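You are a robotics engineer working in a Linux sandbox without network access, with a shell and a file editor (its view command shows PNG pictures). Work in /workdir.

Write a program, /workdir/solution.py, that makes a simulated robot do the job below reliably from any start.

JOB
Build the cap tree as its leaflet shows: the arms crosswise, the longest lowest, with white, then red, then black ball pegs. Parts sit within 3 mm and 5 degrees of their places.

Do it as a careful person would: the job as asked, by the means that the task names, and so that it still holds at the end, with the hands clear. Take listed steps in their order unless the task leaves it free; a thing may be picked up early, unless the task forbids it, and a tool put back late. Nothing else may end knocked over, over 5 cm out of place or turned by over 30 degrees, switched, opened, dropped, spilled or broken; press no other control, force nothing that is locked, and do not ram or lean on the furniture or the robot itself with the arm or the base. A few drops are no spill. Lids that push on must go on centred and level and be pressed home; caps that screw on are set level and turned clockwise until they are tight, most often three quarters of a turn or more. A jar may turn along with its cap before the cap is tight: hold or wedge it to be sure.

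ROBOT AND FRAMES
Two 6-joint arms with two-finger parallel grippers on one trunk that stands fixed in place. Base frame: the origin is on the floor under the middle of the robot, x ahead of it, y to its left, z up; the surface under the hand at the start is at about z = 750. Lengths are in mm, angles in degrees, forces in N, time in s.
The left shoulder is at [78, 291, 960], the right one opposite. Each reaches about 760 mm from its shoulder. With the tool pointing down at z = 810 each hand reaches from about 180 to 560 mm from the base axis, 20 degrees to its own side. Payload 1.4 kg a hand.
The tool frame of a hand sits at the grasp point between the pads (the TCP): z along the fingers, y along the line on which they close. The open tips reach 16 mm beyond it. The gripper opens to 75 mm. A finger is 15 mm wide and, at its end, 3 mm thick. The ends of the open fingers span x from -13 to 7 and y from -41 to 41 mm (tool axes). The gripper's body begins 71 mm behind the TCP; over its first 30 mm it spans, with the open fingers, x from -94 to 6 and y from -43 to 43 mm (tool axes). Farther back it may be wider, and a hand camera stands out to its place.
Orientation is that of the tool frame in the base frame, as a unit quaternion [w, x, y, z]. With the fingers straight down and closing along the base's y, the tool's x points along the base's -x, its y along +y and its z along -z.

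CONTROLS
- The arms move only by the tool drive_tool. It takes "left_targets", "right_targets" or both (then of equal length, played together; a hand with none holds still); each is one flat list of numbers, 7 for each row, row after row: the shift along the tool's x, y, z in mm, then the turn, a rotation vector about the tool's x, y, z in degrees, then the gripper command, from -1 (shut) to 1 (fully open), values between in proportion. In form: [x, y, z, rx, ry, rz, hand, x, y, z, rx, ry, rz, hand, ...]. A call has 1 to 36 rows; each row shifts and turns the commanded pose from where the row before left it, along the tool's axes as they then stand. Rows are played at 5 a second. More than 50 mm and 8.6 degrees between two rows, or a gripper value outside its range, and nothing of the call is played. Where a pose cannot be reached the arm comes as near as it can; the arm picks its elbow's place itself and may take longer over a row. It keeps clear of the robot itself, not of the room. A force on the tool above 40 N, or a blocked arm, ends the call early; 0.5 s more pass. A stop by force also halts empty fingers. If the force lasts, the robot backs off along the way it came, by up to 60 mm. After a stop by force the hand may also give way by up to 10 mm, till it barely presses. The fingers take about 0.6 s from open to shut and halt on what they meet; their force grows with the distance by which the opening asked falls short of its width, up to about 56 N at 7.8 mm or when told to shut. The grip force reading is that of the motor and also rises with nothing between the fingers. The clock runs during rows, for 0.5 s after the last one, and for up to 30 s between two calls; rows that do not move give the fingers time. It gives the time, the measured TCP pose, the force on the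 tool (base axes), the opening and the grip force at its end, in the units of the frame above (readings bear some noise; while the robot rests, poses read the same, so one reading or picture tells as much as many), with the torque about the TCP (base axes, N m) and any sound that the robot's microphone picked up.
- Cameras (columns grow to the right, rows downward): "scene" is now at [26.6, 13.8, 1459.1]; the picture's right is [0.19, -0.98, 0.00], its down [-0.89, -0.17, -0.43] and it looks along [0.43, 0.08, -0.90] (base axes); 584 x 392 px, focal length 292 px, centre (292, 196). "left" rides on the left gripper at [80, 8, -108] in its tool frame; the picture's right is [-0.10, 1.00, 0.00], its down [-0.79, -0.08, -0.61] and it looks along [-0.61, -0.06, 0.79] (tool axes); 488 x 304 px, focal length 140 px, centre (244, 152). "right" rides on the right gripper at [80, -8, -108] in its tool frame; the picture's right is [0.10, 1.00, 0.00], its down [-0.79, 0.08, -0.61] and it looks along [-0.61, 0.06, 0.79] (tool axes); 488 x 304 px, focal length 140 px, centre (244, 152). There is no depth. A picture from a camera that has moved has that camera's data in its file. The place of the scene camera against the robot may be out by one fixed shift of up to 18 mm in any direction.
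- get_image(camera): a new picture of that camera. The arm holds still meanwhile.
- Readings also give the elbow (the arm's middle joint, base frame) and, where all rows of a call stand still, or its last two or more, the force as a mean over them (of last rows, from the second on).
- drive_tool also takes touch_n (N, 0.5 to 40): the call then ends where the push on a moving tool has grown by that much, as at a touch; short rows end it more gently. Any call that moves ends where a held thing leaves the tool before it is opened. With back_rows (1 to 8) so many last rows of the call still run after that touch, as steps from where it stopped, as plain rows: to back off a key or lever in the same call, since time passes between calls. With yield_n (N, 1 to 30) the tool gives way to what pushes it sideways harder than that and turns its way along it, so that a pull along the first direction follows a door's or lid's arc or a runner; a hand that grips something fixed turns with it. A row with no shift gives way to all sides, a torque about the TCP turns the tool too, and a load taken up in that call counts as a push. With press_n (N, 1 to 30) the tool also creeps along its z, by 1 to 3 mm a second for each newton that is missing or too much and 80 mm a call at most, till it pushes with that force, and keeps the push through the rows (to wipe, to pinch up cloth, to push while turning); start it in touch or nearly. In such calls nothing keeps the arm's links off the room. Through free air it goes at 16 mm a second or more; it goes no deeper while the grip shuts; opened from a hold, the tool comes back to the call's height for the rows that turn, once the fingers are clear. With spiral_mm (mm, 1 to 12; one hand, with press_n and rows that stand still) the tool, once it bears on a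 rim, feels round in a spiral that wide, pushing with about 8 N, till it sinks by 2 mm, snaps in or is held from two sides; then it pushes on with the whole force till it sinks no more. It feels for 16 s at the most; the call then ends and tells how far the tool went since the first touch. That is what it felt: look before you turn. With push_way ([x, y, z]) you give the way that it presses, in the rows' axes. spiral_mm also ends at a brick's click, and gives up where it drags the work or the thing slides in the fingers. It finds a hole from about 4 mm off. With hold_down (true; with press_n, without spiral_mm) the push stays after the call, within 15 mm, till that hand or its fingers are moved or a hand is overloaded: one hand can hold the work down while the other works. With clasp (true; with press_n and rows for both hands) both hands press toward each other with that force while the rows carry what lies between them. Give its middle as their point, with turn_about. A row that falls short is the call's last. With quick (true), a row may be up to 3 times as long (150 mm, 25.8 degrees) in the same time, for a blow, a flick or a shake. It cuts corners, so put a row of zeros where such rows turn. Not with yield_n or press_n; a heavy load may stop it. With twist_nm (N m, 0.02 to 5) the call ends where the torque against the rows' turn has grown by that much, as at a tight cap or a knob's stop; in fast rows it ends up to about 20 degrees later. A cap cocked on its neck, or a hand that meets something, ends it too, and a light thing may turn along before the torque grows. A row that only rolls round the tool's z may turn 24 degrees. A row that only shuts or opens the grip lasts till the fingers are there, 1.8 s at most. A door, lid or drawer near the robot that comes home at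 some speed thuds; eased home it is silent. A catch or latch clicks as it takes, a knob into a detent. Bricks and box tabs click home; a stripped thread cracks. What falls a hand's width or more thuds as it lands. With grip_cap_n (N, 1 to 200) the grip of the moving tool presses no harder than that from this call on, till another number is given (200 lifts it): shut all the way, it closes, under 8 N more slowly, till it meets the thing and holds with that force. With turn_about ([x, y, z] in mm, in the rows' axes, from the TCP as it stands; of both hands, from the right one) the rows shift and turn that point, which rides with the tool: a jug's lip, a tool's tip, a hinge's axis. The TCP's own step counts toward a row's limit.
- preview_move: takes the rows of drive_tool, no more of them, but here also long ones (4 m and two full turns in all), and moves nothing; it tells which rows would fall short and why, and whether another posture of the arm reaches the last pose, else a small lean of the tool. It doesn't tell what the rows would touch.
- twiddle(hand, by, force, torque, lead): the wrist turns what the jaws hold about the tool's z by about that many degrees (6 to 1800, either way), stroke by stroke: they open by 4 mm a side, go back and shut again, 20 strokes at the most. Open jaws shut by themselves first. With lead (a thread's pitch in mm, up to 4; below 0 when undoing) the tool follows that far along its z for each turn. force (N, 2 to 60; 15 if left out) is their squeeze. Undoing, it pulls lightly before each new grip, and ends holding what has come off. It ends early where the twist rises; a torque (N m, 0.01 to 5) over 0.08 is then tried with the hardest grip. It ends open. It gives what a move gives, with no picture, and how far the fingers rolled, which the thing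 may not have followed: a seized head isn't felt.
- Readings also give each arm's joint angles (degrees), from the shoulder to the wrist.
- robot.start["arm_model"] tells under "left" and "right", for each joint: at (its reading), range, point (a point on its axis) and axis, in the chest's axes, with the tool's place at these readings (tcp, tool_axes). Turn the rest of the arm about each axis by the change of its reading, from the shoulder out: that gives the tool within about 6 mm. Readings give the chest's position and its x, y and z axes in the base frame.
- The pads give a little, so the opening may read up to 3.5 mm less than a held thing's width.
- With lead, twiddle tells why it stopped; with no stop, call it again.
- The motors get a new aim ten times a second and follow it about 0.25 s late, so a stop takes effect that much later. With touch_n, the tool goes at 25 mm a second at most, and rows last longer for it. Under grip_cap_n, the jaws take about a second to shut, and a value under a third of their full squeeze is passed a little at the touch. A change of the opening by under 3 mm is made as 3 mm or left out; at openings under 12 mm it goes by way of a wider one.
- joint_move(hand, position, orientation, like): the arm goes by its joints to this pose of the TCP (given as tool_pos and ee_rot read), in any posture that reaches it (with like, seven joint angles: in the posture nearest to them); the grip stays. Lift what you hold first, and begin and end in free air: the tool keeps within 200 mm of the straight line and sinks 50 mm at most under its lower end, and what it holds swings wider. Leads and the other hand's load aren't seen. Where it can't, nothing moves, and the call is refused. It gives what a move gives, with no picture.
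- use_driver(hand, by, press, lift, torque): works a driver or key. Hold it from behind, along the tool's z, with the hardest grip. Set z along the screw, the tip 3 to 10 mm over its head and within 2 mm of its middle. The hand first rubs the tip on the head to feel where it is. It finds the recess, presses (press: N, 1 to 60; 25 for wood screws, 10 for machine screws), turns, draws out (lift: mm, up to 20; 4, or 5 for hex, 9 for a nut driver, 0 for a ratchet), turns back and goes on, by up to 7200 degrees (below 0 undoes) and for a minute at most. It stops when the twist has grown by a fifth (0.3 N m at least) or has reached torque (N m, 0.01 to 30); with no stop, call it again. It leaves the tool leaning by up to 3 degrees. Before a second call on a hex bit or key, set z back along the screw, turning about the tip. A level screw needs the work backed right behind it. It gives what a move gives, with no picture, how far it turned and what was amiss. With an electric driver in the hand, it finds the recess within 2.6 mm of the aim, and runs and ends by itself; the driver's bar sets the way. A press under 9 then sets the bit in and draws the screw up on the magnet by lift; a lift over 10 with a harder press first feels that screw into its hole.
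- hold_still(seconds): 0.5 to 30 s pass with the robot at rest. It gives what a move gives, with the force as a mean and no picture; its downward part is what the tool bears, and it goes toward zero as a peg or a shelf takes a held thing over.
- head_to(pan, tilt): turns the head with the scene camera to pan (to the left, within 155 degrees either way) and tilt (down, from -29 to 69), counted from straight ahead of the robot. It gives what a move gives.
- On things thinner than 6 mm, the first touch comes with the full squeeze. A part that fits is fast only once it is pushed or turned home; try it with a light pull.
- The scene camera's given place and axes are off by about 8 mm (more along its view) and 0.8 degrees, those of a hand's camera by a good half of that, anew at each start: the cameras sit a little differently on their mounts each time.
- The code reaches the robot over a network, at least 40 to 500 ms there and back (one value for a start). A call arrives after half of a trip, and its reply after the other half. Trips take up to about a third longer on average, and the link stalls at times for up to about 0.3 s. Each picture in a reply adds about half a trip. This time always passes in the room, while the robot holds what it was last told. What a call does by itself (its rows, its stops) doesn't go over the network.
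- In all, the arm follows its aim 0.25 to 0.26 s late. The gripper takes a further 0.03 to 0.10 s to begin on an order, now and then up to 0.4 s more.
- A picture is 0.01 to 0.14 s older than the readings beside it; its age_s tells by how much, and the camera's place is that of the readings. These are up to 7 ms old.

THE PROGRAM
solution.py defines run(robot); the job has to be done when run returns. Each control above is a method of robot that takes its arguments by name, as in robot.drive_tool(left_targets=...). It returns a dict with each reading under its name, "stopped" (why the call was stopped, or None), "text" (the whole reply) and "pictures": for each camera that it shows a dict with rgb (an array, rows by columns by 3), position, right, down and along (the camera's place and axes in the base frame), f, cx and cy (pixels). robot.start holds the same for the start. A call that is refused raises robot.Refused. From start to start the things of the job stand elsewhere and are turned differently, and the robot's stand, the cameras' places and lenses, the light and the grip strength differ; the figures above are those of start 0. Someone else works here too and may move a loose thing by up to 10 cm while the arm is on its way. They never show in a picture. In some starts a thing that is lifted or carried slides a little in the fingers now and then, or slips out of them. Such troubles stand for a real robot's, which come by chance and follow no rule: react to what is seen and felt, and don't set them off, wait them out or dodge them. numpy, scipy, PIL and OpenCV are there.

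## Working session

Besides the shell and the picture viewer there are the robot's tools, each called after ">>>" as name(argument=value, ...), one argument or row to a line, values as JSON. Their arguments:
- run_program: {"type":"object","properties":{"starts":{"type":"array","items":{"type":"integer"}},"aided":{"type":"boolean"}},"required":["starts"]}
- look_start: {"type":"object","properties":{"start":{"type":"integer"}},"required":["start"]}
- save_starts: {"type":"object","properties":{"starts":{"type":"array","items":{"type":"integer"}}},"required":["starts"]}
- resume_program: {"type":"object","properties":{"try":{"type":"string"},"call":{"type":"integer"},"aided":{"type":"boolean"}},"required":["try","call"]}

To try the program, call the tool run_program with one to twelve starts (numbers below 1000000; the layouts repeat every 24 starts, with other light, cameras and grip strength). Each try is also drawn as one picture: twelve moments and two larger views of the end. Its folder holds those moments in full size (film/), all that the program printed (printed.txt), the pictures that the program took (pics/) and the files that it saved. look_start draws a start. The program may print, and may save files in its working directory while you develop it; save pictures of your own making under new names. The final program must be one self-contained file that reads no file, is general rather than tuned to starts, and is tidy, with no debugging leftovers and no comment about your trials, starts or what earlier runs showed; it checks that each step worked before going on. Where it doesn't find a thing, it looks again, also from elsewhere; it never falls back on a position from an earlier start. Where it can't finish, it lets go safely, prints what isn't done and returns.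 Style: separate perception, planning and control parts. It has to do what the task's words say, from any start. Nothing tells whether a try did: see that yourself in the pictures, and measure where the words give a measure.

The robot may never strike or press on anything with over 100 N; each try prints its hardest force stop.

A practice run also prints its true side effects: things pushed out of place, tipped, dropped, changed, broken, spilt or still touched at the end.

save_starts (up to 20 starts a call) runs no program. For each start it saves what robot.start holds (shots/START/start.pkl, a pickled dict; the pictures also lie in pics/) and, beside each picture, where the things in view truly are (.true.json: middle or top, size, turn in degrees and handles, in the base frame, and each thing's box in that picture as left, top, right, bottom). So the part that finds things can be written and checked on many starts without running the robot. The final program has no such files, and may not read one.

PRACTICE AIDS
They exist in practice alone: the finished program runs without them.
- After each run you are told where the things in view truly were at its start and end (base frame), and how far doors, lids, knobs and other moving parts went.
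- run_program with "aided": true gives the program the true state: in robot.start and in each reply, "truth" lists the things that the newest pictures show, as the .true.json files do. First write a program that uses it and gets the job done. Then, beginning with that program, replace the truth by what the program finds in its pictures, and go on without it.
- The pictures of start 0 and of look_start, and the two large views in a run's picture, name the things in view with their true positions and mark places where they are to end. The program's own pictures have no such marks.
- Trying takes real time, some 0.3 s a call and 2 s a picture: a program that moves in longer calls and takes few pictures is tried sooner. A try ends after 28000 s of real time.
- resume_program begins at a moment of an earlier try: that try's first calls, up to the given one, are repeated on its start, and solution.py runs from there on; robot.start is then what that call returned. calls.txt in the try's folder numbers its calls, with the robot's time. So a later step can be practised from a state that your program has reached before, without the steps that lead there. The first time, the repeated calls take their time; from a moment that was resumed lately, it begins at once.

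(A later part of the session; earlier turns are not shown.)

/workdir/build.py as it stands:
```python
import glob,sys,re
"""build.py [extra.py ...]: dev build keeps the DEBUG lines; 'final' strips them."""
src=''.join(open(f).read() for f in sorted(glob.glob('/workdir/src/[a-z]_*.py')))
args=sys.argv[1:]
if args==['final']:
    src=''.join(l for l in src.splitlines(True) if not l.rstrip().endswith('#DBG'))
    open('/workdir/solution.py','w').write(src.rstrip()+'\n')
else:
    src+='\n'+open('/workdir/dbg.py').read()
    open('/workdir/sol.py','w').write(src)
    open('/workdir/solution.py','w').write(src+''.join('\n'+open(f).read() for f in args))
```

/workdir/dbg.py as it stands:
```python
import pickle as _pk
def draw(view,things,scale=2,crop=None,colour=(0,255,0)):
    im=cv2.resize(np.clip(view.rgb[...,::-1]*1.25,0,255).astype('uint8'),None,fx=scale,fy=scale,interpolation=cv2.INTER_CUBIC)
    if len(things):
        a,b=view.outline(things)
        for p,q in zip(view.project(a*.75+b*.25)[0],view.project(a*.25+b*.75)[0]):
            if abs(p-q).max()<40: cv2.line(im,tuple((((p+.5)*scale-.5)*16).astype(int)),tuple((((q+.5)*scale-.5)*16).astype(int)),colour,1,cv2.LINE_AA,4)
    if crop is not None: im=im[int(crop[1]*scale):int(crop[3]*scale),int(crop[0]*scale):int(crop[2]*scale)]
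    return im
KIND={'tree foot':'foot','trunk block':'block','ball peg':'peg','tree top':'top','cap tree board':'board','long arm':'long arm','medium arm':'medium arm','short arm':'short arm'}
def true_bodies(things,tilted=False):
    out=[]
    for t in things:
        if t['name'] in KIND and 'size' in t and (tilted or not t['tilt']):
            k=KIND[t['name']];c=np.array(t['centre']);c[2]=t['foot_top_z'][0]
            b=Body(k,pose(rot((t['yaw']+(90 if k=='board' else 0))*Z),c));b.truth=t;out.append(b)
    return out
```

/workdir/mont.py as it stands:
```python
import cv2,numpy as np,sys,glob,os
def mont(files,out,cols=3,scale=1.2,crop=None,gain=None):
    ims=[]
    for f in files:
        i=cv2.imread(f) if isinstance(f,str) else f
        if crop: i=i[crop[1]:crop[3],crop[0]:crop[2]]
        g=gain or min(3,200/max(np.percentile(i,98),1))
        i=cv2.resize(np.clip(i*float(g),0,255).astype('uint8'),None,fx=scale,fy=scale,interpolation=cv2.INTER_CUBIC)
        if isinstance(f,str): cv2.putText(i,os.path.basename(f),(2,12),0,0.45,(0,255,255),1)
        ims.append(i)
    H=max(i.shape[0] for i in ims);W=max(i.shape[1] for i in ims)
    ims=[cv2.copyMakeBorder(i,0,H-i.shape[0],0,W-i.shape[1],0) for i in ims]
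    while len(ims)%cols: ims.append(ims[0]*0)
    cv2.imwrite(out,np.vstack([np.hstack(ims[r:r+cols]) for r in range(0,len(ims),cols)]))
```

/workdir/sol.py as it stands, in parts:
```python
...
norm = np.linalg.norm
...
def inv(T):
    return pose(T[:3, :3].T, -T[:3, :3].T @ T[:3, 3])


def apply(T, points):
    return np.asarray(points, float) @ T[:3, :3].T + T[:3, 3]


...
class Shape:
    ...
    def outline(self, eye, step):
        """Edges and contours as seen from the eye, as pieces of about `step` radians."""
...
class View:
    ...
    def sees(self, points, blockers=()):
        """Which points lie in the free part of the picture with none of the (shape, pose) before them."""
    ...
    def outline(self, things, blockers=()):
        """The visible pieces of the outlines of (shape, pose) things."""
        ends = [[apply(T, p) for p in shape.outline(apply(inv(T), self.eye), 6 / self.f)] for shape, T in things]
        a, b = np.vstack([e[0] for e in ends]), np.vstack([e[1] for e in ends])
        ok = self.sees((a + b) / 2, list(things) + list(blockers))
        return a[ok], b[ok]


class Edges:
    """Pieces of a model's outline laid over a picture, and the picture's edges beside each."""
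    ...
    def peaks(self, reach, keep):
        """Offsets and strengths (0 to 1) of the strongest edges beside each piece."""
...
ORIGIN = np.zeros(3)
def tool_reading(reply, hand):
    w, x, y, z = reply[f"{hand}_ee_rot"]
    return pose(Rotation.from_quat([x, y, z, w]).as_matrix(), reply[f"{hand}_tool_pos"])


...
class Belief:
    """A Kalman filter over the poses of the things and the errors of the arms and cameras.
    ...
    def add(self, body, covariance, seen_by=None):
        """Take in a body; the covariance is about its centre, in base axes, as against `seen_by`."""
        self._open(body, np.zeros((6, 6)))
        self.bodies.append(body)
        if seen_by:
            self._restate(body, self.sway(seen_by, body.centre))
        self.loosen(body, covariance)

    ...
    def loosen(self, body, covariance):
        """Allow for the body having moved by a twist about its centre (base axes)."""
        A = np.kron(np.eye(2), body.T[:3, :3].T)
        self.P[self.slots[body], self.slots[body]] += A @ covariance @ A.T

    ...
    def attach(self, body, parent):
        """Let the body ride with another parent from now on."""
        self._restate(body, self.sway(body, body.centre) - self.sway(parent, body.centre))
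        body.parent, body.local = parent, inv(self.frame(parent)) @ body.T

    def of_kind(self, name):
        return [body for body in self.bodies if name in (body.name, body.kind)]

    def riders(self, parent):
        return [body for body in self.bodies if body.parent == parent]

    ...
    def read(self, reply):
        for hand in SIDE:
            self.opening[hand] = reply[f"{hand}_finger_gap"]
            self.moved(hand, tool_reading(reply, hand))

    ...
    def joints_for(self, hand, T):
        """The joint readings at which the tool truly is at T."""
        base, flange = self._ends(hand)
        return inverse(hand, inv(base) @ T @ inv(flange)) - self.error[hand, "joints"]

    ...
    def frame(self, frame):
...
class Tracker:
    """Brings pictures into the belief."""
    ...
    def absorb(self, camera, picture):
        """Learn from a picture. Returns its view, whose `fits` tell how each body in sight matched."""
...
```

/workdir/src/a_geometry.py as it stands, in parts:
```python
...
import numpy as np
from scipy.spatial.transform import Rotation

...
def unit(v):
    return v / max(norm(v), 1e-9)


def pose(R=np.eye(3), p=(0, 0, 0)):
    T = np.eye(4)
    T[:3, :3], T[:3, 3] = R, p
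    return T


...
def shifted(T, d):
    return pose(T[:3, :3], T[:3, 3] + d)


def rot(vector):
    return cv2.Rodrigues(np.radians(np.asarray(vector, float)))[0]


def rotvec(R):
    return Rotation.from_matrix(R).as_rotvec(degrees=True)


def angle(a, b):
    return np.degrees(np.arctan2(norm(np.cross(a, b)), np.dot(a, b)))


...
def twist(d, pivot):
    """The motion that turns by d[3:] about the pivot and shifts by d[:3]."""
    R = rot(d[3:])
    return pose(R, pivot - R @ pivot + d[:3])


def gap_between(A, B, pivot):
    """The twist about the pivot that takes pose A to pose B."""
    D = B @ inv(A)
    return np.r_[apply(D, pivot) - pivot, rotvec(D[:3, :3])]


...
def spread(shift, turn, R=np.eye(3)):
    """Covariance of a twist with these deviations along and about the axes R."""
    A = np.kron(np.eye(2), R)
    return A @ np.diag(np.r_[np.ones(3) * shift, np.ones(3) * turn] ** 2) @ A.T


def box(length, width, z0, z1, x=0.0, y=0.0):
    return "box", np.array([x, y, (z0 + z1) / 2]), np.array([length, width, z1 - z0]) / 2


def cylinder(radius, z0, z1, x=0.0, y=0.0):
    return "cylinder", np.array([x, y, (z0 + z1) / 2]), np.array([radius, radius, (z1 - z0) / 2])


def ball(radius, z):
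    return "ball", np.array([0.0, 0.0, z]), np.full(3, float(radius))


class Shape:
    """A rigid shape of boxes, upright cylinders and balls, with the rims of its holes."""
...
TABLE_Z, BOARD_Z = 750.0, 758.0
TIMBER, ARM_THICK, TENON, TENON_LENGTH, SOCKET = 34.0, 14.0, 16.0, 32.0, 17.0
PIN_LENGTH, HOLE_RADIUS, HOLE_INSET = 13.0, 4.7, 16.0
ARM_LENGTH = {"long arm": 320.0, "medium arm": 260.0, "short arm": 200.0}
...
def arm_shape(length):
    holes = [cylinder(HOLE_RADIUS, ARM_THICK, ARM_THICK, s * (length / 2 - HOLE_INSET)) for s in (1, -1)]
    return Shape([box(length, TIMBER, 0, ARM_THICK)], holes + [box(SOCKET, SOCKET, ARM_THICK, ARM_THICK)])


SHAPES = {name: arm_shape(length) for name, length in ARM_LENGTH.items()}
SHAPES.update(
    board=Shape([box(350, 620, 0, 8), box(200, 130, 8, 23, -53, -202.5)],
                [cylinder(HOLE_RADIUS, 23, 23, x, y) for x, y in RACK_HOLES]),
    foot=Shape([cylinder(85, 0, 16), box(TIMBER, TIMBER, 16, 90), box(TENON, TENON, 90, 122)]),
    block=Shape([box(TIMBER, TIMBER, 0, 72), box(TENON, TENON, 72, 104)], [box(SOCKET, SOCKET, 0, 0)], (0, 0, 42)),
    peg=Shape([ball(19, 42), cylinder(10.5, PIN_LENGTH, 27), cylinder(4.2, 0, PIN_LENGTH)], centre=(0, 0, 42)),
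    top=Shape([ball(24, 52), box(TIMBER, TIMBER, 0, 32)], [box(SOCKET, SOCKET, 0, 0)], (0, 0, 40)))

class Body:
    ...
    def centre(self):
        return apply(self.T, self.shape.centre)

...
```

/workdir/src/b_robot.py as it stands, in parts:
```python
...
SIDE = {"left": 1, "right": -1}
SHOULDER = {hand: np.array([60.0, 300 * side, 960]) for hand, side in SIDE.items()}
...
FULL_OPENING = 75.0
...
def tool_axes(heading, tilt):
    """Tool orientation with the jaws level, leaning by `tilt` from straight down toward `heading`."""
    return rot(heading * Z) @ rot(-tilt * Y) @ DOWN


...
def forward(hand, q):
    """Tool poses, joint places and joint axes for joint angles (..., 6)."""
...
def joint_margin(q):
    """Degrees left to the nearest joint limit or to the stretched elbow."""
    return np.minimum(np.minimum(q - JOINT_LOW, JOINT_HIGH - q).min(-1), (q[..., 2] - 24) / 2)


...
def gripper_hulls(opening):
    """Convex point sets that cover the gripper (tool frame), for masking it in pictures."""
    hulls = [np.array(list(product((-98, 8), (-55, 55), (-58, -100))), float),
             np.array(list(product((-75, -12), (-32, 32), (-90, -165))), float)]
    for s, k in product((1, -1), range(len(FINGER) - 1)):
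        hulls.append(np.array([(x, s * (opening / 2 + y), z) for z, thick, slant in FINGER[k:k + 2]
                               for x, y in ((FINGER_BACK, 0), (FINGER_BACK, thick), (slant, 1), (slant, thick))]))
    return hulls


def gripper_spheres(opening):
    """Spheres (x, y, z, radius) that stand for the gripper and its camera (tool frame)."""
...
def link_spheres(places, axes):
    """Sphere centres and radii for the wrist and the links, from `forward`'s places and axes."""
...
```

View /workdir/v/a.png

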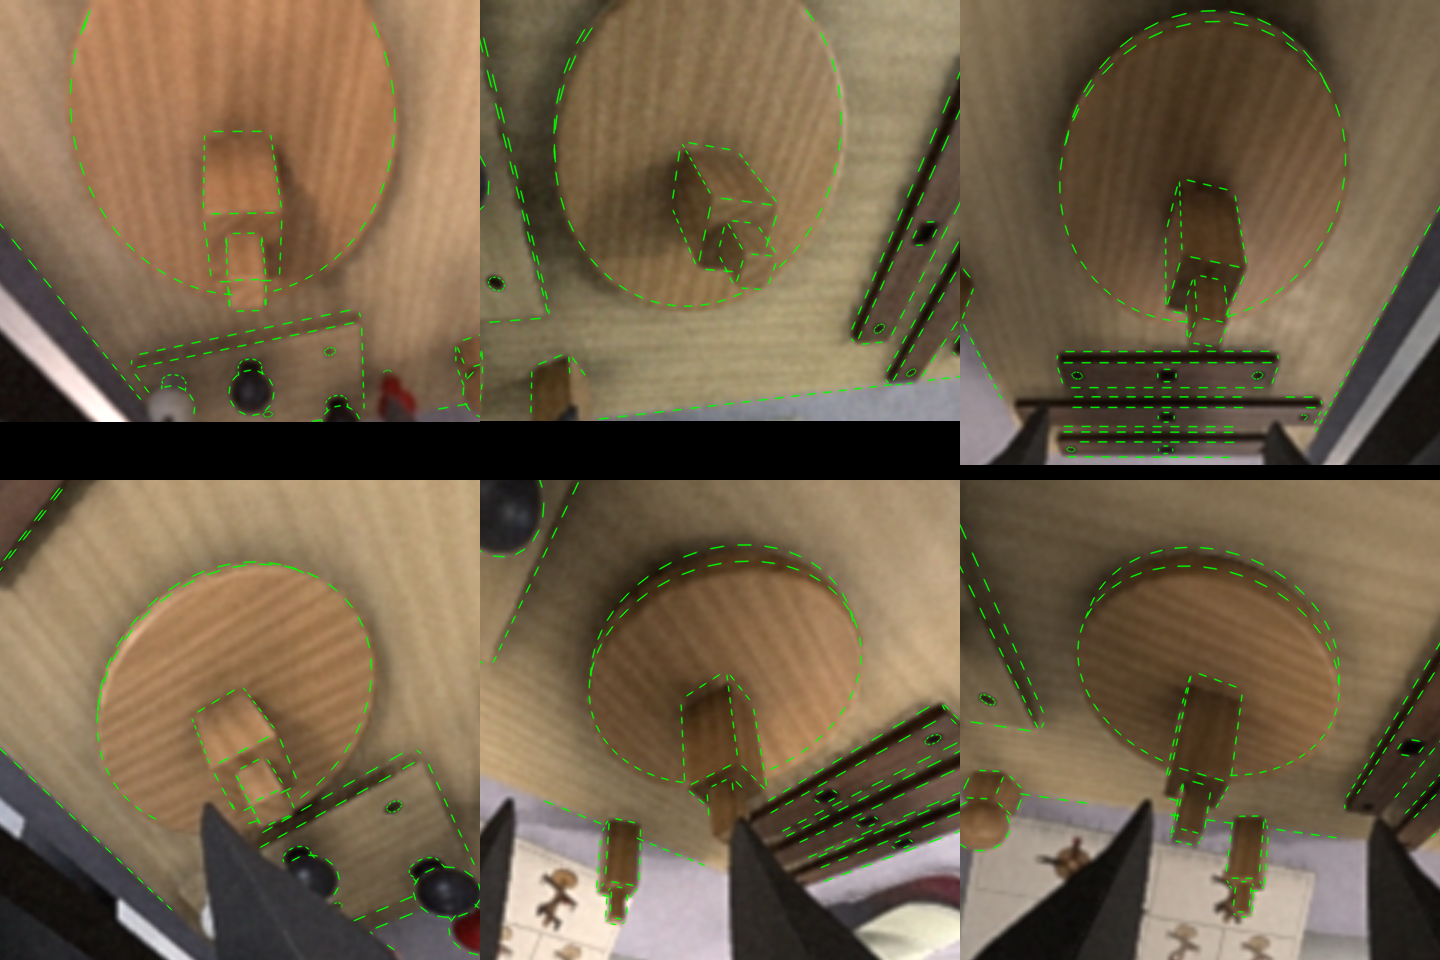

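```bash
cd /workdir && cat > dim4.py <<'E'
import pickle,sys
from sol import *
np.set_printoptions(precision=2,suppress=True,linewidth=200)
V=pickle.load(open('V.pkl','rb'))
def hist(kind,gen,vals,label,maxd=420,cond=None):
    """mean edge match of one model feature against a parameter"""
    out=[]
    for val in vals:
        sh=gen(val);tot=n=0
        for v,B in V:
            for b in B:
                if (b.kind==kind or kind in b.kind) and (kind=='board' or norm(b.centre-v.eye)<maxd):
                    if isinstance(sh,Shape): a,c=[apply(b.T,p) for p in sh.outline(apply(inv(b.T),v.eye),6/v.f)]
                    else: a,c=[apply(b.T,p) for p in sh(b)]
                    m=(a+c)/2
                    ok=v.sees(m,[(o.shape,o.T) for o in B if o is not b])&(norm(m-v.eye,axis=1)<maxd)
                    if cond is not None: ok&=cond(apply(inv(b.T),m),apply(inv(b.T),v.eye),b)
                    if ok.sum()<1: continue
                    e=Edges(v,a[ok],c[ok])
                    if not len(e.weight): continue
                    p,s=e.peaks(3,3);tot+=(s*np.exp(-.5*(p/.4)**2)).max(1)@e.weight;n+=e.weight.sum()
        out.append(tot/max(n,1))
    print(label,' '.join('%g:%.2f'%(a,b) for a,b in zip(vals,out)))
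def ring(r,z):
    t=np.linspace(0,2*np.pi,61)[:,None];p=np.c_[r*np.cos(t),r*np.sin(t),z+0*t]
    return lambda b:(p[:-1],p[1:])
def seg(a,b,n):
    p=np.linspace(a,b,n+1).astype(float);return lambda _:(p[:-1],p[1:])
def square(w,z):
    c=np.array([[1,1],[1,-1],[-1,-1],[-1,1],[1,1]])*w/2
    P=[np.linspace(np.r_[c[i],z],np.r_[c[i+1],z],4) for i in range(4)]
    return lambda _:(np.vstack([p[:-1] for p in P]),np.vstack([p[1:] for p in P]))
near=lambda m,e,b:(m[:,:2]*(e[:2]-m[:,:2])).sum(1)>85*40
far=lambda m,e,b:(m[:,:2]*(e[:2]-m[:,:2])).sum(1)<-85*120
over=lambda m,e,b:np.abs((m[:,:2]*(e[:2]-m[:,:2])).sum(1)+85*30)<85*40
if __name__=='__main__':
    hist('foot',lambda r:ring(r,0),np.arange(82,89),'bottom r',cond=near)
    for z in (14,16,18,20,22):
        hist('foot',lambda r:ring(r,z),np.arange(79,89),f'z{z} near r',cond=near)
        hist('foot',lambda r:ring(r,z),np.arange(79,89),f'z{z} far r',cond=far)
        hist('foot',lambda r:ring(r,z),np.arange(79,89),f'z{z} over r',cond=over)
    front=lambda m,e,b:(m[:,:2]*e[:2]).sum(1)>10*norm(e[:2])
    hist('foot',lambda z:square(34,z),np.arange(14,26),'post base',cond=front)
    hist('foot',lambda z:square(34,z),np.arange(85,96),'post top')
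    hist('foot',lambda z:square(16,z),np.arange(117,126),'tenon top')
E
time python3 dim4.py
```

```text
bottom r 82:0.25 83:0.37 84:0.35 85:0.22 86:0.11 87:0.08 88:0.10
z14 near r 79:0.25 80:0.26 81:0.22 82:0.19 83:0.15 84:0.12 85:0.11 86:0.17 87:0.27 88:0.30
z14 far r 79:0.10 80:0.09 81:0.09 82:0.08 83:0.08 84:0.08 85:0.08 86:0.11 87:0.14 88:0.18
z14 over r 79:0.07 80:0.08 81:0.13 82:0.19 83:0.23 84:0.30 85:0.38 86:0.34 87:0.23 88:0.11
z16 near r 79:0.23 80:0.28 81:0.28 82:0.23 83:0.16 84:0.13 85:0.13 86:0.12 87:0.18 88:0.24
z16 far r 79:0.10 80:0.09 81:0.08 82:0.08 83:0.08 84:0.08 85:0.11 86:0.15 87:0.18 88:0.21
z16 over r 79:0.06 80:0.08 81:0.14 82:0.19 83:0.24 84:0.32 85:0.40 86:0.33 87:0.22 88:0.09
z18 near r 79:0.20 80:0.25 81:0.32 82:0.31 83:0.23 84:0.12 85:0.12 86:0.14 87:0.14 88:0.18
z18 far r 79:0.09 80:0.08 81:0.08 82:0.07 83:0.08 84:0.10 85:0.14 86:0.18 87:0.22 88:0.28
z18 over r 79:0.06 80:0.07 81:0.15 82:0.21 83:0.25 84:0.34 85:0.40 86:0.32 87:0.19 88:0.07
z20 near r 79:0.18 80:0.20 81:0.26 82:0.35 83:0.33 84:0.20 85:0.12 86:0.13 87:0.14 88:0.15
z20 far r 79:0.08 80:0.08 81:0.07 82:0.08 83:0.10 84:0.15 85:0.19 86:0.26 87:0.34 88:0.37
z20 over r 79:0.05 80:0.07 81:0.15 82:0.23 83:0.27 84:0.37 85:0.38 86:0.32 87:0.16 88:0.06
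z22 near r 79:0.18 80:0.21 81:0.23 82:0.27 83:0.35 84:0.32 85:0.19 86:0.14 87:0.15 88:0.15
z22 far r 79:0.07 80:0.07 81:0.08 82:0.11 83:0.16 84:0.23 85:0.33 86:0.41 87:0.40 88:0.31
z22 over r 79:0.05 80:0.08 81:0.17 82:0.24 83:0.29 84:0.39 85:0.37 86:0.30 87:0.12 88:0.05
post base 14:0.14 15:0.14 16:0.14 17:0.13 18:0.13 19:0.12 20:0.11 21:0.12 22:0.16 23:0.21 24:0.30 25:0.43
post top 85:0.18 86:0.21 87:0.26 88:0.34 89:0.42 90:0.42 91:0.35 92:0.26 93:0.21 94:0.17 95:0.16
tenon top 117:0.20 118:0.20 119:0.24 120:0.31 121:0.41 122:0.41 123:0.32 124:0.25 125:0.20
real	0m13.861s
user	0m13.818s
sys	0m0.244s
```

```bash
cd /workdir && cat > t3.py <<'E'
from dim4 import *
for z in (23,24,25,26,27):
    hist('foot',lambda r:ring(r,z),np.arange(81,87,.5),f'z{z} near r',cond=near)
    hist('foot',lambda r:ring(r,z),np.arange(81,87,.5),f'z{z} far r',cond=far)
    hist('foot',lambda r:ring(r,z),np.arange(81,87,.5),f'z{z} over r',cond=over)
front=lambda m,e,b:(m[:,:2]*e[:2]).sum(1)>10*norm(e[:2])
hist('foot',lambda z:square(34,z),np.arange(22,31),'post base',cond=front)
for z in (0,8):
  for s in (1,-1):
    hist('board',lambda x:seg((s*x,-300,z),(s*x,300,z),40),np.arange(171,180),f'board x{s} z{z}',600)
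    hist('board',lambda y:seg((-170,s*y,z),(170,s*y,z),24),np.arange(306,315),f'board y{s} z{z}',600)
for z in (8,23):
    hist('board',lambda x:seg((x,-260,z),(x,-145,z),8),np.arange(-166,-148,1.5),f'rack -x z{z}')
    hist('board',lambda x:seg((x,-260,z),(x,-145,z),8),np.arange(42,60,1.5),f'rack +x z{z}')
    hist('board',lambda y:seg((-145,y,z),(40,y,z),12),np.arange(-278,-260,1.5),f'rack -y z{z}')
    hist('board',lambda y:seg((-145,y,z),(40,y,z),12),np.arange(-145,-127,1.5),f'rack +y z{z}')
E
time python3 t3.py
```

```text
z23 near r 81:0.24 81.5:0.24 82:0.25 82.5:0.28 83:0.31 83.5:0.35 84:0.36 84.5:0.31 85:0.24 85.5:0.19 86:0.16 86.5:0.15
z23 far r 81:0.10 81.5:0.12 82:0.15 82.5:0.18 83:0.22 83.5:0.27 84:0.33 84.5:0.38 85:0.42 85.5:0.44 86:0.43 86.5:0.40
z23 over r 81:0.17 81.5:0.22 82:0.25 82.5:0.27 83:0.30 83.5:0.35 84:0.39 84.5:0.39 85:0.37 85.5:0.34 86:0.28 86.5:0.20
z24 near r 81:0.25 81.5:0.26 82:0.27 82.5:0.27 83:0.29 83.5:0.32 84:0.35 84.5:0.34 85:0.29 85.5:0.23 86:0.19 86.5:0.17
z24 far r 81:0.14 81.5:0.17 82:0.22 82.5:0.27 83:0.32 83.5:0.38 84:0.43 84.5:0.45 85:0.45 85.5:0.42 86:0.37 86.5:0.30
z24 over r 81:0.18 81.5:0.23 82:0.25 82.5:0.28 83:0.31 83.5:0.36 84:0.39 84.5:0.39 85:0.37 85.5:0.33 86:0.27 86.5:0.17
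z25 near r 81:0.21 81.5:0.26 82:0.28 82.5:0.29 83:0.30 83.5:0.31 84:0.32 84.5:0.33 85:0.32 85.5:0.27 86:0.23 86.5:0.20
z25 far r 81:0.21 81.5:0.26 82:0.32 82.5:0.38 83:0.43 83.5:0.46 84:0.46 84.5:0.43 85:0.38 85.5:0.32 86:0.25 86.5:0.19
z25 over r 81:0.19 81.5:0.23 82:0.26 82.5:0.29 83:0.32 83.5:0.36 84:0.39 84.5:0.39 85:0.36 85.5:0.32 86:0.25 86.5:0.16
z26 near r 81:0.15 81.5:0.21 82:0.26 82.5:0.29 83:0.31 83.5:0.33 84:0.33 84.5:0.33 85:0.32 85.5:0.30 86:0.26 86.5:0.23
z26 far r 81:0.32 81.5:0.38 82:0.42 82.5:0.46 83:0.46 83.5:0.43 84:0.39 84.5:0.33 85:0.27 85.5:0.21 86:0.16 86.5:0.12
z26 over r 81:0.20 81.5:0.24 82:0.27 82.5:0.30 83:0.33 83.5:0.37 84:0.38 84.5:0.38 85:0.36 85.5:0.30 86:0.22 86.5:0.13
z27 near r 81:0.10 81.5:0.14 82:0.20 82.5:0.25 83:0.29 83.5:0.32 84:0.34 84.5:0.35 85:0.33 85.5:0.31 86:0.29 86.5:0.26
z27 far r 81:0.41 81.5:0.44 82:0.45 82.5:0.43 83:0.39 83.5:0.33 84:0.28 84.5:0.22 85:0.18 85.5:0.14 86:0.11 86.5:0.08
z27 over r 81:0.21 81.5:0.25 82:0.28 82.5:0.30 83:0.34 83.5:0.37 84:0.38 84.5:0.38 85:0.34 85.5:0.28 86:0.20 86.5:0.12
post base 22:0.16 23:0.21 24:0.30 25:0.43 26:0.53 27:0.50 28:0.36 29:0.23 30:0.16
board x1 z0 171:0.06 172:0.05 173:0.04 174:0.03 175:0.03 176:0.04 177:0.06 178:0.09 179:0.16
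board y1 z0 306:0.17 307:0.12 308:0.08 309:0.06 310:0.10 311:0.06 312:0.14 313:0.21 314:0.26
board x-1 z0 171:0.07 172:0.07 173:0.12 174:0.24 175:0.32 176:0.24 177:0.21 178:0.18 179:0.13
board y-1 z0 306:0.09 307:0.08 308:0.08 309:0.08 310:0.09 311:0.09 312:0.11 313:0.14 314:0.17
board x1 z8 171:0.17 172:0.30 173:0.50 174:0.73 175:0.73 176:0.53 177:0.32 178:0.19 179:0.12
board y1 z8 306:0.12 307:0.21 308:0.37 309:0.51 310:0.64 311:0.33 312:0.16 313:0.11 314:0.09
board x-1 z8 171:0.07 172:0.09 173:0.16 174:0.38 175:0.63 176:0.33 177:0.12 178:0.05 179:0.04
board y-1 z8 306:0.15 307:0.22 308:0.35 309:0.57 310:0.60 311:0.37 312:0.21 313:0.13 314:0.10
rack -x z8 -166:0.16 -164.5:0.11 -163:0.10 -161.5:0.17 -160:0.16 -158.5:0.16 -157:0.10 -155.5:0.11 -154:0.12 -152.5:0.16 -151:0.19 -149.5:0.16
rack +x z8 42:0.08 43.5:0.07 45:0.10 46.5:0.09 48:0.12 49.5:0.11 51:0.13 52.5:0.17 54:0.15 55.5:0.17 57:0.14 58.5:0.16
rack -y z8 -278:0.20 -276.5:0.13 -275:0.18 -273.5:0.17 -272:0.16 -270.5:0.16 -269:0.17 -267.5:0.11 -266:0.09 -264.5:0.12 -263:0.13 -261.5:0.13
rack +y z8 -145:0.12 -143.5:0.11 -142:0.15 -140.5:0.22 -139:0.24 -137.5:0.17 -136:0.10 -134.5:0.11 -133:0.13 -131.5:0.13 -130:0.15 -128.5:0.14
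rack -x z23 -166:0.12 -164.5:0.14 -163:0.13 -161.5:0.15 -160:0.14 -158.5:0.12 -157:0.14 -155.5:0.08 -154:0.12 -152.5:0.25 -151:0.53 -149.5:0.27
rack +x z23 42:0.11 43.5:0.34 45:0.41 46.5:0.20 48:0.11 49.5:0.13 51:0.15 52.5:0.15 54:0.13 55.5:0.13 57:0.16 58.5:0.13
rack -y z23 -278:0.08 -276.5:0.10 -275:0.13 -273.5:0.13 -272:0.12 -270.5:0.09 -269:0.05 -267.5:0.08 -266:0.41 -264.5:0.54 -263:0.06 -261.5:0.03
rack +y z23 -145:0.04 -143.5:0.02 -142:0.11 -140.5:0.54 -139:0.43 -137.5:0.14 -136:0.07 -134.5:0.08 -133:0.12 -131.5:0.11 -130:0.13 -128.5:0.13
real	0m26.060s
user	0m26.007s
sys	0m0.236s
```

```bash
cd /workdir && sed -i 's/cylinder(85, 0, 16), box(TIMBER, TIMBER, 16, 90)/cylinder(84, 0, 25.3), box(TIMBER, TIMBER, 25.7, 90)/; s/box(200, 130, 8, 23, -53, -202.5)/box(196, 125, 8, 23, -53, -202.5)/' src/a_geometry.py && python3 build.py && python3 dim3.py && cat > t3.py <<'E'
from dim4 import *
def rect(l,w,z):
    c=np.array([[1,1],[1,-1],[-1,-1],[-1,1],[1,1]])*[l/2,w/2]
    P=[np.linspace(np.r_[c[i],z],np.r_[c[i+1],z],4 if i%2==0 else 20) for i in range(4)]
    return lambda _:(np.vstack([p[:-1] for p in P]),np.vstack([p[1:] for p in P]))
nearside=lambda m,e,b:m[:,1]*e[1]>17*60
farside=lambda m,e,b:m[:,1]*e[1]<-17*60
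def sides(w,z): return lambda _:[np.vstack([seg((-90,s*w/2,z),(90,s*w/2,z),12)(0)[k] for s in(1,-1)]) for k in (0,1)]
hist('arm',lambda w:sides(w,14),np.arange(29,38),'arm near top w',cond=nearside)
hist('arm',lambda w:sides(w,14),np.arange(29,38),'arm far top w',cond=farside)
hist('arm',lambda w:sides(w,0),np.arange(29,38),'arm near bot w',cond=nearside)
hist('arm',lambda w:square(w,14),np.arange(13,23),'socket')
for k,L in ARM_LENGTH.items():
    hist(k,lambda l:lambda _:[np.vstack([seg((s*l/2,-14,14),(s*l/2,14,14),2)(0)[k] for s in(1,-1)]) for k in (0,1)],np.arange(L-5,L+4),k+' len')
def holes(r,inset):
    def f(b):
        a,c=ring(r,14)(0);a,c=a[::6],np.roll(a[::6],1,0);d=X*(ARM_LENGTH[b.kind]/2-inset)
        return np.vstack([a+d,a-d]),np.vstack([c+d,c-d])
    return f
hist('arm',lambda r:holes(r,16),np.arange(3.5,7,.4),'hole r')
hist('arm',lambda r:holes(4.7,r),np.arange(14,19,.5),'inset')
def posts(w,z0,z1): return lambda _:[np.vstack([seg((s*w/2,t*w/2,z0),(s*w/2,t*w/2,z1),4)(0)[k] for s in(1,-1) for t in (1,-1)]) for k in (0,1)]
def sil(m,e,b): return (np.sign(m[:,0])*e[0]>20)!=(np.sign(m[:,1])*e[1]>20)
hist('block',lambda w:posts(w,10,65),np.arange(30,37,.5),'block w',cond=sil)
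hist('foot',lambda w:posts(w,30,85),np.arange(30,37,.5),'post w',cond=sil)
hist('block',lambda w:posts(w,78,100),np.arange(13,19,.5),'tenon w',cond=sil)
hist('block',lambda z:square(33.5,z),np.arange(68,76),'block top')
hist('block',lambda z:square(15.5,z),np.arange(100,108),'tenon top')
hist('peg',lambda r:Shape([ball(r,42)]),np.arange(17.5,20.5,.25),'ball r')
hist('top',lambda r:Shape([ball(r,52)]),np.arange(22,26,.5),'top ball r',600)
hist('top',lambda w:posts(w,2,28),np.arange(30,37,.5),'top w',600,cond=sil)
E
time python3 t3.py
```

```text
foot 68 depth% med/std 0.27 0.6 q [0.59 0.69] dz -0.62
long arm 11 depth% med/std 1.63 1.14 q [0.62 0.82] dz -4.56
short arm 11 depth% med/std 0.23 1.31 q [0.59 0.82] dz -0.71
peg black 40 depth% med/std 2.62 1.27 q [0.72 0.83] dz -5.63
peg white 29 depth% med/std 0.56 0.84 q [0.68 0.8 ] dz -1.17
medium arm 3 depth% med/std 0.81 2.38 q [0.58 0.78] dz -1.38
block 30 depth% med/std 1.55 1.09 q [0.63 0.72] dz -2.45
peg red 26 depth% med/std 1.36 0.75 q [0.76 0.86] dz -3.29
top 4 depth% med/std 1.21 0.27 q [0.68 0.77] dz -2.15
arm near top w 29:0.20 30:0.34 31:0.52 32:0.73 33:0.77 34:0.61 35:0.39 36:0.23 37:0.14
arm far top w 29:0.15 30:0.24 31:0.41 32:0.64 33:0.78 34:0.67 35:0.42 36:0.24 37:0.13
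arm near bot w 29:0.10 30:0.17 31:0.30 32:0.49 33:0.64 34:0.60 35:0.45 36:0.29 37:0.18
socket 13:0.19 14:0.29 15:0.44 16:0.60 17:0.68 18:0.61 19:0.43 20:0.25 21:0.13 22:0.08
long arm len 315:0.08 316:0.13 317:0.17 318:0.24 319:0.36 320:0.58 321:0.68 322:0.49 323:0.33
medium arm len 255:0.09 256:0.19 257:0.33 258:0.50 259:0.71 260:0.91 261:0.75 262:0.45 263:0.23
short arm len 195:0.10 196:0.15 197:0.25 198:0.39 199:0.59 200:0.73 201:0.68 202:0.48 203:0.31
hole r 3.5:0.09 3.9:0.19 4.3:0.32 4.7:0.49 5.1:0.65 5.5:0.73 5.9:0.70 6.3:0.55 6.7:0.38
inset 14:0.39 14.5:0.46 15:0.48 15.5:0.47 16:0.49 16.5:0.51 17:0.48 17.5:0.40 18:0.31 18.5:0.25
block w 30:0.11 30.5:0.14 31:0.17 31.5:0.22 32:0.31 32.5:0.43 33:0.57 33.5:0.62 34:0.56 34.5:0.44 35:0.30 35.5:0.20 36:0.13 36.5:0.09
post w 30:0.13 30.5:0.17 31:0.23 31.5:0.32 32:0.43 32.5:0.55 33:0.62 33.5:0.64 34:0.57 34.5:0.46 35:0.33 35.5:0.23 36:0.15 36.5:0.10
tenon w 13:0.13 13.5:0.17 14:0.26 14.5:0.37 15:0.47 15.5:0.55 16:0.49 16.5:0.33 17:0.21 17.5:0.15 18:0.12 18.5:0.10
block top 68:0.11 69:0.13 70:0.18 71:0.31 72:0.43 73:0.40 74:0.29 75:0.21
tenon top 100:0.11 101:0.11 102:0.15 103:0.30 104:0.49 105:0.37 106:0.23 107:0.16
ball r 17.5:0.32 17.75:0.42 18:0.51 18.25:0.58 18.5:0.61 18.75:0.58 19:0.50 19.25:0.39 19.5:0.28 19.75:0.20 20:0.13 20.25:0.09
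top ball r 22:0.22 22.5:0.34 23:0.50 23.5:0.61 24:0.55 24.5:0.38 25:0.26 25.5:0.20
top w 30:0.14 30.5:0.18 31:0.23 31.5:0.28 32:0.35 32.5:0.44 33:0.53 33.5:0.60 34:0.58 34.5:0.48 35:0.38 35.5:0.29 36:0.23 36.5:0.18
real	0m12.761s
user	0m12.772s
sys	0m0.188s
```

```bash
cd /workdir && python3 - <<'E'
s=open('src/a_geometry.py').read()
s=s.replace('34.0, 14.0, 16.0, 32.0, 17.0','33.5, 14.0, 15.7, 32.0, 17.0').replace('13.0, 4.7, 16.0','13.0, 5.5, 16.0').replace('ball(19, 42)','ball(18.7, 42)').replace('ball(24, 52)','ball(23.7, 52)').replace('box(length, TIMBER, 0, ARM_THICK)','box(length, TIMBER - 0.4, 0, ARM_THICK)')
open('src/a_geometry.py','w').write(s)
E
cat > src/g_room.py <<'E'
# =============================================================================
# Planning: free room and paths through it
# =============================================================================

TRUNK = Shape([box(350, 900, 850, 888, -25), cylinder(42, 888, 1500, 10)]
              + [cylinder(62, 888, 1010, *SHOULDER[hand][:2]) for hand in SIDE])
JOINT_REACH = np.array([8.0, 8, 7, 4, 3.5, 3])
FAR = 60.0


def other(hand):
    return "right" if hand == "left" else "left"


def place_points(T, points):
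    """Points (m, 3) carried to each of the poses (n, 4, 4)."""
    return np.einsum("nij,mj->nmi", T[:, :3, :3], points) + T[:, None, :3, 3]


class Room:
    """The room as one hand finds it: with an opening, perhaps a load, and some bodies left out."""

    def __init__(self, belief, clutter, hand, opening, load=None, without=()):
        self.belief, self.clutter, self.hand, self.load = belief, clutter, hand, load
        self.solids = [body.solid for body in belief.bodies if body.parent != hand and body not in without]
        spheres = gripper_spheres(opening)
        self.points, self.radii = spheres[:, :3], spheres[:, 3] + np.clip(-spheres[:, 2] / 14, 0, 6)
        T, places, axes = belief.arm(other(hand), belief.joints[other(hand)])
        centres, radii = link_spheres(places, axes)
        self.neighbour = np.vstack([centres, apply(T, [[-44, 0, -110], [-25, 0, -35], [70, 0, -118]])])
        self.neighbour_radii = np.r_[radii, 75, 70, 40] + 10

    def distance(self, points, ground=True):
        """How far points are from the things in the room, up to FAR and more."""
        flat = points.reshape(-1, 3)
        out = np.minimum(flat[:, 2] - TABLE_Z if ground else np.inf, self.clutter.distance(flat))
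        for shape, T in self.solids:
            near = np.flatnonzero(((flat - apply(T, shape.centre)) ** 2).sum(1) < (shape.radius + 2 * FAR) ** 2)
            if len(near) and (ground or shape is not SHAPES["board"]):
                out[near] = np.minimum(out[near], shape.distance(apply(inv(T), flat[near])))
        return out.reshape(points.shape[:-1])

    def from_robot(self, points):
        apart = norm(points[..., None, :] - self.neighbour, axis=-1) - self.neighbour_radii
        return np.minimum(apart.min(-1), TRUNK.distance(points) - 4)

    def clearance(self, q, with_load=True):
        """The least room (mm) around arm, gripper and load, for each row of joint angles."""
        T, places, axes = self.belief.arm(self.hand, q)
        centres, radii = link_spheres(places, axes)
        gripper = place_points(T, self.points)
        parts = [self.distance(gripper) - self.radii, self.from_robot(gripper[:, ::2]) - self.radii[::2],
                 self.distance(centres) - radii - 8, self.from_robot(centres[:, :7]) - radii[:7]]
        if self.load:
            shape, held = self.load
            links = np.einsum("nji,nmj->nmi", T[:, :3, :3], centres - T[:, None, :3, 3])
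            parts.append(shape.distance(apply(inv(held), links)) - radii + 15)
            if with_load:
                skin = place_points(T @ held, shape.skin[::2])
                parts += [self.distance(skin) - 3, self.from_robot(skin[:, ::2]) - 3]
        return np.where(joint_margin(q) > 1, np.min([part.min(1) for part in parts], 0), -FAR)

    def route(self, start, goal, want=22.0):
        """Joint angles along a free way between two postures, or None."""
        ends = np.array([start, goal])
        at_ends = np.minimum(self.clearance(ends) - 2, want)

        def need(q):
            away = norm((q[:, None] - ends) * JOINT_REACH, axis=-1)
            return np.minimum((at_ends + np.maximum(away - 10, 0) / 10).min(1), want)

        def stretch(a, b):
            return np.linspace(a, b, int(norm((b - a) * JOINT_REACH) / 14) + 2)

        def is_free(a, b):
            q = stretch(a, b)
            return all((self.clearance(part) >= need(part)).all() for part in (q[::5], q))

        if is_free(start, goal):
            return stretch(start, goal)
        nodes = self._waypoints(ends)
        nodes = np.vstack([ends, nodes[self.clearance(nodes) >= need(nodes)]])
        cost, free = norm((nodes[:, None] - nodes) * JOINT_REACH, axis=-1) ** 1.2 + 30, set()
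        for _ in range(700):
            before = dijkstra(cost, indices=0, return_predecessors=True)[1]
            if before[1] < 0:
                break
            way = [1]
            while way[-1]:
                way.append(before[way[-1]])
            for a, b in zip(way, way[1:]):
                if (a, b) not in free and not is_free(nodes[a], nodes[b]):
                    cost[a, b] = cost[b, a] = 0
                    break
                free.add((a, b))
            else:
                return np.vstack([stretch(nodes[b], nodes[a]) for a, b in zip(way, way[1:])][::-1])
        return None

    def _waypoints(self, ends):
        """Postures up and back from both ends, and scattered between them."""
        rng, backed = np.random.default_rng(len(self.solids)), []
        for T in self.belief.arm(self.hand, ends)[0]:
            inward = unit((SHOULDER[self.hand] - T[:3, 3]) * [1, 1, 0])
            backed += [shifted(T, up * Z + back * way) for up in (0, 50, 110, 190) for back in (0, 60, 140)
                       for way in (-T[:3, 2], inward)]
        backed = np.unique(self.belief.joints_for(self.hand, np.array(backed)), axis=0)
        backed = backed[joint_margin(backed) > 2]
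        a, b = backed[rng.integers(len(backed), size=(2, 160))]
        mixed = a + rng.random((160, 1)) * (b - a) + rng.normal(size=(160, 6)) * 14 + [0, -10, 0, 0, 0, 0]
        return np.vstack([backed, mixed])


E
sed -i 's/^from scipy.spatial.transform import Rotation/from scipy.ndimage import distance_transform_edt\nfrom scipy.sparse.csgraph import dijkstra\nfrom scipy.spatial.transform import Rotation/' src/a_geometry.py
cat > src/j_arms.py <<'E'
# =============================================================================
# Control: the arms
# =============================================================================


class Trouble(Exception):
    """A step did not go as planned."""


class Arm:
    """Moves one hand. Poses given to it are where the tool is truly to be."""

    def __init__(self, robot, belief, hand):
        self.robot, self.belief, self.hand = robot, belief, hand
        self.aim, self.grip, self.reply = tool_reading(robot.start, hand), 1.0, robot.start

    @property
    def tool(self):
        return self.belief.frame(self.hand)

    @property
    def reading(self):
        return forward(self.hand, self.belief.joints[self.hand])[0]

    @property
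    def force(self):
        return np.array(self.reply[f"{self.hand}_ft_force"], float)

    @property
    def opening(self):
        return self.belief.opening[self.hand]

    def play(self, aims, still=0, **options):
        """Send the commanded pose through the aims, a row each. Returns why it stopped, if it did."""
        aims = list(aims) + [aims[-1] if len(aims) else self.aim] * still
        for first in range(0, len(aims), 36):
            rows = []
            for aim in aims[first:first + 36]:
                step, self.aim = inv(self.aim) @ aim, aim
                rows += [*step[:3, 3], *rotvec(step[:3, :3]), self.grip]
            self.reply = self.robot.drive_tool(**{f"{self.hand}_targets": [float(x) for x in rows]}, **options)
            self.belief.read(self.reply)
            short = next((key for key in self.reply if "out of reach" in key), None)
            note("play", self.hand, len(rows) // 7, options, "lag", gap_between(self.reading, self.aim, self.reading[:3, 3]), "F", self.force, "gap", self.opening, self.reply["stopped"], short)  #DBG
            if self.reply["stopped"] or short or options.get("press_n"):
                self.aim = self.reading
                return self.reply["stopped"] or short
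        return None

    def follow(self, path, pace=32.0):
        """Go along a path of joint angles, at most `pace` mm a row, easing in and out."""
        poses = forward(self.hand, path)[0]
        steps = [max(norm(b[:3, 3] - a[:3, 3]) / pace, norm(rotvec(a[:3, :3].T @ b[:3, :3])) / (pace / 5.5))
                 for a, b in zip(poses, poses[1:])]
        along = np.r_[0, np.cumsum(steps)]
        t = np.linspace(0, 1, int(1.25 * along[-1]) + 3)[1:]
        marks = along[-1] * (t - 0.25 * np.sin(2 * np.pi * t) / (2 * np.pi))
        q = np.stack([np.interp(marks, along, path[:, k]) for k in range(6)], -1)
        stopped = self.play(forward(self.hand, q)[0])
        if stopped:
            raise Trouble(f"the {self.hand} arm was stopped on its way ({stopped})")

    def slide(self, T, pace=10.0, **options):
        """Go straight to a pose nearby, by the difference to where the tool is now."""
        q = self.belief.joints_for(self.hand, T)
        if joint_margin(q) < 0.5:
            raise Trouble(f"the {self.hand} hand does not reach that far")
        step = gap_between(self.reading, forward(self.hand, q)[0], self.reading[:3, 3])
        n = int(max(norm(step[:3]) / pace, norm(step[3:]) / (pace / 4))) + 1
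        return self.play([twist(step * k / n, self.aim[:3, 3]) @ self.aim for k in range(1, n + 1)], **options)

    def settle(self, T, within=0.5, tries=3):
        """Go to a pose nearby and correct for the joints' friction."""
        for _ in range(tries):
            if self.slide(T):
                raise Trouble(f"the {self.hand} hand met something")
            off = gap_between(self.tool, T, T[:3, 3])
            if norm(off[:3]) < within and norm(off[3:]) < within:
                break

    def set_opening(self, opening, **options):
        self.grip = float(np.clip(2 * opening / FULL_OPENING - 1, -1, 1))
        self.play([], still=3, **options)


E
cat >> dbg.py <<'E'
np.set_printoptions(precision=1,suppress=True,linewidth=250)
_LOG=[]
def note(*a):
    s=' '.join(('%.2f'%x if isinstance(x,float) else str(x)) for x in a)
    with open('log.txt','a') as f: f.write(s+'\n')
class NoClutter:
    def distance(self,p): return np.full(len(p),1e3)
def truth_of(r):
    t=r.get('truth') or []
    return t if isinstance(t,list) else t['things']
E
cat > x1.py <<'E'

class Rig:
    def __init__(s,robot):
        s.robot=robot;s.B=Belief(robot.start);s.tr=Tracker(s.B);s.arms={h:Arm(robot,s.B,h) for h in SIDE};s.n=0
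    def look(s,cam,tag=''):
        r=s.robot.get_image(camera=cam);v=s.tr.absorb(cam,r['pictures'][cam]);s.truth=truth_of(r);s.n+=1
        cv2.imwrite('o%03d_%s_%s.jpg'%(s.n,cam,tag),draw(v,[b.solid for b in s.B.bodies],2))
        note('look',s.n,cam,tag,' '.join('%s:%.2f'%(b.name.replace(' ','_'),f.quality) for b,f in v.fits.items() if f.size>5))
        return v
    def cmp(s,b,r=None):
        T=[t for t in (truth_of(r) if r else s.truth) if KIND.get(t['name'])==b.kind and 'size' in t]
        if not T: return
        mid=apply(b.T,[0,0,b.shape.height/2]);t=min(T,key=lambda t:norm(mid-t['centre']))
        note('   truth',b.name,t['centre'],t['yaw'],t['tilt'],'est',mid,'yaw %.1f tilt %.1f'%(np.degrees(np.arctan2(b.T[1,0],b.T[0,0])),angle(b.axis,Z)))
    def room(s,h,**k):
        L=s.B.riders(h)
        return Room(s.B,NoClutter(),h,s.B.opening[h],(L[0].shape,L[0].local) if L else None,**k)
    def go(s,h,T):
        p=s.room(h).route(s.B.joints[h],s.B.joints_for(h,T))
        if p is None: raise Trouble('no route')
        s.arms[h].follow(p)
    def park(s,h): s.go(h,pose(tool_axes(-30*SIDE[h],0),[260,420*SIDE[h],990]))
    def begin(s):
        s.robot.head_to(pan=0,tilt=60)
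        for h in SIDE: s.park(h)
        r=s.robot.get_image(camera='scene')
        for b in true_bodies(truth_of(r)): s.B.add(b,spread((.5,.5,.2),(.2,.2,.6)) if b.kind!='board' else spread((.3,.3,.01),(.01,.01,.3)))
        s.look('scene')
        for h in SIDE: s.look(h)
    def choose(s,h,b,goals,psis,phis,point,op=52):
        best=None;room=Room(s.B,NoClutter(),h,op,without=[b])
        for psi,phi,g in product(psis,phis,goals):
            R=tool_axes(psi,phi);G=pose(R,point(R));Ts=[b.T@G,shifted(b.T@G,50*unit(Z-(b.T@G)[:3,2])),g@G,shifted(g@G,50*Z)]
            q=s.B.joints_for(h,np.array(Ts));m=joint_margin(q).min()
            if m<4 or room.clearance(q).min()<1: continue
            c=abs(phi-phis[0])/10-min(m,25)/10
            if best is None or c<best[0]: best=(c,G,g,psi,phi,m)
        note('choose',b.name,best and best[3:]);return best[1:3]
    def pick(s,h,b,G,op=56,**kw):
        a=s.arms[h];a.set_opening(op);back=unit(Z-(b.T@G)[:3,2])
        s.go(h,shifted(b.T@G,60*back));s.look(h,'standoff');s.cmp(b)
        a.settle(shifted(b.T@G,15*back));s.look(h,'near');s.cmp(b)
        a.settle(b.T@G);a.set_opening(0,**kw);a.play([],still=3)
        s.B.attach(b,h);s.B.loosen(b,spread(2,2))
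        a.slide(shifted(a.tool,50*Z));s.look(h,'held');s.cmp(b);note('held',gap_between(inv(G),b.local,ORIGIN))
    def hover(s,h,b,goal,depth):
        a=s.arms[h]
        s.go(h,shifted(goal(),(depth+30)*Z)@inv(b.local));s.look(h,'hover');s.cmp(b)
        for d in (14,4):
            a.settle(shifted(goal(),(depth+d)*Z)@inv(b.local));s.look(h,'align');s.cmp(b)
    def lower(s,h,b,goal,depth,off=(0,0,0),step=2,push=6):
        a=s.arms[h];a.settle(shifted(goal(),(depth+4)*Z+off)@inv(b.local))
        for i in range(60):
            a.play([shifted(a.aim,-step*Z)])
            e=gap_between(goal(),b.T,goal()[:3,3]);note('  down',e);s.cmp(b,a.reply)
            if a.reading[2,3]-a.aim[2,3]>push: break
        return e[2]
    def release(s,h,b,foot):
        a=s.arms[h];a.slide(shifted(a.tool,0*Z));a.play([shifted(a.aim,(a.reading[2,3]-a.aim[2,3])*Z)]);a.set_opening(56)
        s.B.attach(b,foot);s.B.loosen(b,spread(1,1))
        a.slide(shifted(a.tool,50*unit(Z-a.tool[:3,2])));s.look(h,'after');s.cmp(b);s.cmp(foot)
def armpoint(R): return np.array([0,0,2.5-min((R@[x,0,16])[2] for x in(6.4,-8))])
def run(robot):
    s=Rig(robot);s.begin();B=s.B;foot=B.of_kind('foot')[0]
    def do(h,b,goals,psis,phis,point,depth,offs=((0,0,0),),**kw):
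        G,g=s.choose(h,b,[foot.T@g for g in goals],psis,phis,point);g=inv(foot.T)@g;goal=lambda:foot.T@g
        s.pick(h,b,G,**kw);s.hover(h,b,goal,depth)
        for k,off in enumerate(offs):
            note('OFFSET',off);s.lower(h,b,goal,depth,np.array(off));s.look(h,'down');s.cmp(b);s.cmp(foot)
            if k<len(offs)-1:
                a=s.arms[h];a.slide(shifted(a.tool,(depth+6-(b.T[2,3]-goal()[2,3]))*Z));s.look(h,'up');s.cmp(b);s.cmp(foot)
        s.release(h,b,foot);return g
    arm=B.of_kind('long arm')[0]
    g=do('left',arm,[pose(rot(k*90*Z),90*Z) for k in range(4)],(0,180),(20,10,30,0,-10),armpoint,32,[(3,0,0),(1.5,0,0),(0,0,0)])
    s.park('left')
    peg=max(B.of_kind('peg'),key=lambda b:b.centre[1])
    ends=sorted((g@pose(p=(e*144,0,1)) for e in(1,-1)),key=lambda T:(foot.T@T)[1,3])
    do('right',peg,[ends[0]@pose(rot(k*30*Z)) for k in range(12)],range(0,360,30),(30,20,40),lambda R:42*Z,13,[(3,0,0),(1.5,0,0),(0,0,0)])
    blk=min(B.of_kind('block'),key=lambda b:norm(b.centre[:2]-[60,-300]))
    do('right',blk,[pose(rot(k*90*Z),104*Z) for k in range(4)],range(0,360,90),(30,20,40,50),lambda R:52*Z,18,[(3,0,0),(1.5,0,0),(0,0,0)])
    s.park('right');s.look('scene')
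E
python3 build.py x1.py && python3 -c "import solution"
```

```text
(no output)
```

>>> run_program(
  starts=[23],
  aided=true,
)

```text
start 23: the program crashed; ended at 10 s after 5 calls; force stops 0; side effects: none; picture: runs/009_start23/film.png
truly, at the start (base frame, mm): tree foot middle [363.0, 56.0, 819.0], turned -16.0 degrees; long arm middle [415.0, 280.0, 765.0], turned 0.0 degrees; ball peg middle [290.0, -95.0, 790.0], turned -90.0 degrees; ball peg middle [443.0, -248.0, 780.0], turned -153.0 degrees; trunk block middle [584.0, 21.0, 810.0], turned 172.0 degrees; medium arm middle [388.0, 370.0, 765.0], turned -19.0 degrees; ball peg middle [434.0, -95.0, 790.0], turned -90.0 degrees; ball peg middle [286.0, -217.0, 788.0], turned 116.0 degrees; trunk block middle [540.0, -130.0, 810.0], turned -90.0 degrees; short arm middle [415.0, 215.0, 765.0], turned 0.0 degrees; ball peg middle [488.0, -112.0, 788.0], turned -99.0 degrees; ball peg middle [362.0, -95.0, 790.0], turned -90.0 degrees; tree top middle [540.0, -205.0, 796.0], turned -90.0 degrees; cap tree board middle [415.0, 70.0, 761.0], turned -90.0 degrees; cap brush middle [509.0, -378.0, 766.0], turned -62.0 degrees
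truly, at the end (base frame, mm): tree foot middle [363.0, 56.0, 819.0], turned -16.0 degrees; long arm middle [415.0, 280.0, 765.0], turned 0.0 degrees; ball peg middle [290.0, -95.0, 790.0], turned -90.0 degrees; ball peg middle [443.0, -248.0, 780.0], turned -153.0 degrees; trunk block middle [584.0, 21.0, 810.0], turned 172.0 degrees; medium arm middle [388.0, 370.0, 765.0], turned -19.0 degrees; ball peg middle [434.0, -95.0, 790.0], turned -90.0 degrees; ball peg middle [286.0, -217.0, 788.0], turned 116.0 degrees; trunk block middle [540.0, -130.0, 810.0], turned -90.0 degrees; short arm middle [415.0, 215.0, 765.0], turned 0.0 degrees; ball peg middle [488.0, -112.0, 788.0], turned -99.0 degrees; ball peg middle [362.0, -95.0, 790.0], turned -90.0 degrees; tree top middle [540.0, -205.0, 796.0], turned -90.0 degrees; cap brush middle [509.0, -378.0, 766.0], turned -62.0 degrees; box lid middle [563.0, 558.0, 850.0], turned -88.0 degrees; lint roller roll middle [522.0, -557.0, 776.0], turned to 0.0 degrees (shut 0.0, open 360.0)
truly, parts that move: lint roller roll turns from 0 (shut) to 360 (open) degrees: 0 at the start, 0 to 0 on the way, 0 at the end
Traceback (most recent call last):
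  File "solution.py", line 1116, in run
    s=Rig(robot);s.begin();B=s.B;foot=B.of_kind('foot')[0]
                 ~~~~~~~^^
  File "solution.py", line 1080, in begin
    s.look('scene')
    ~~~~~~^^^^^^^^^
  File "solution.py", line 1058, in look
    r=s.robot.get_image(camera=cam);v=s.tr.absorb(cam,r['pictures'][cam]);s.truth=truth_of(r);s.n+=1
                                      ~~~~~~~~~~~^^^^^^^^^^^^^^^^^^^^^^^^
  File "solution.py", line 761, in absorb
    self._register(view)
    ~~~~~~~~~~~~~~^^^^^^
  File "solution.py", line 802, in _register
    board = belief.of_kind("board")[0]
            ~~~~~~~~~~~~~~~~~~~~~~~^^^
IndexError: list index out of range
```

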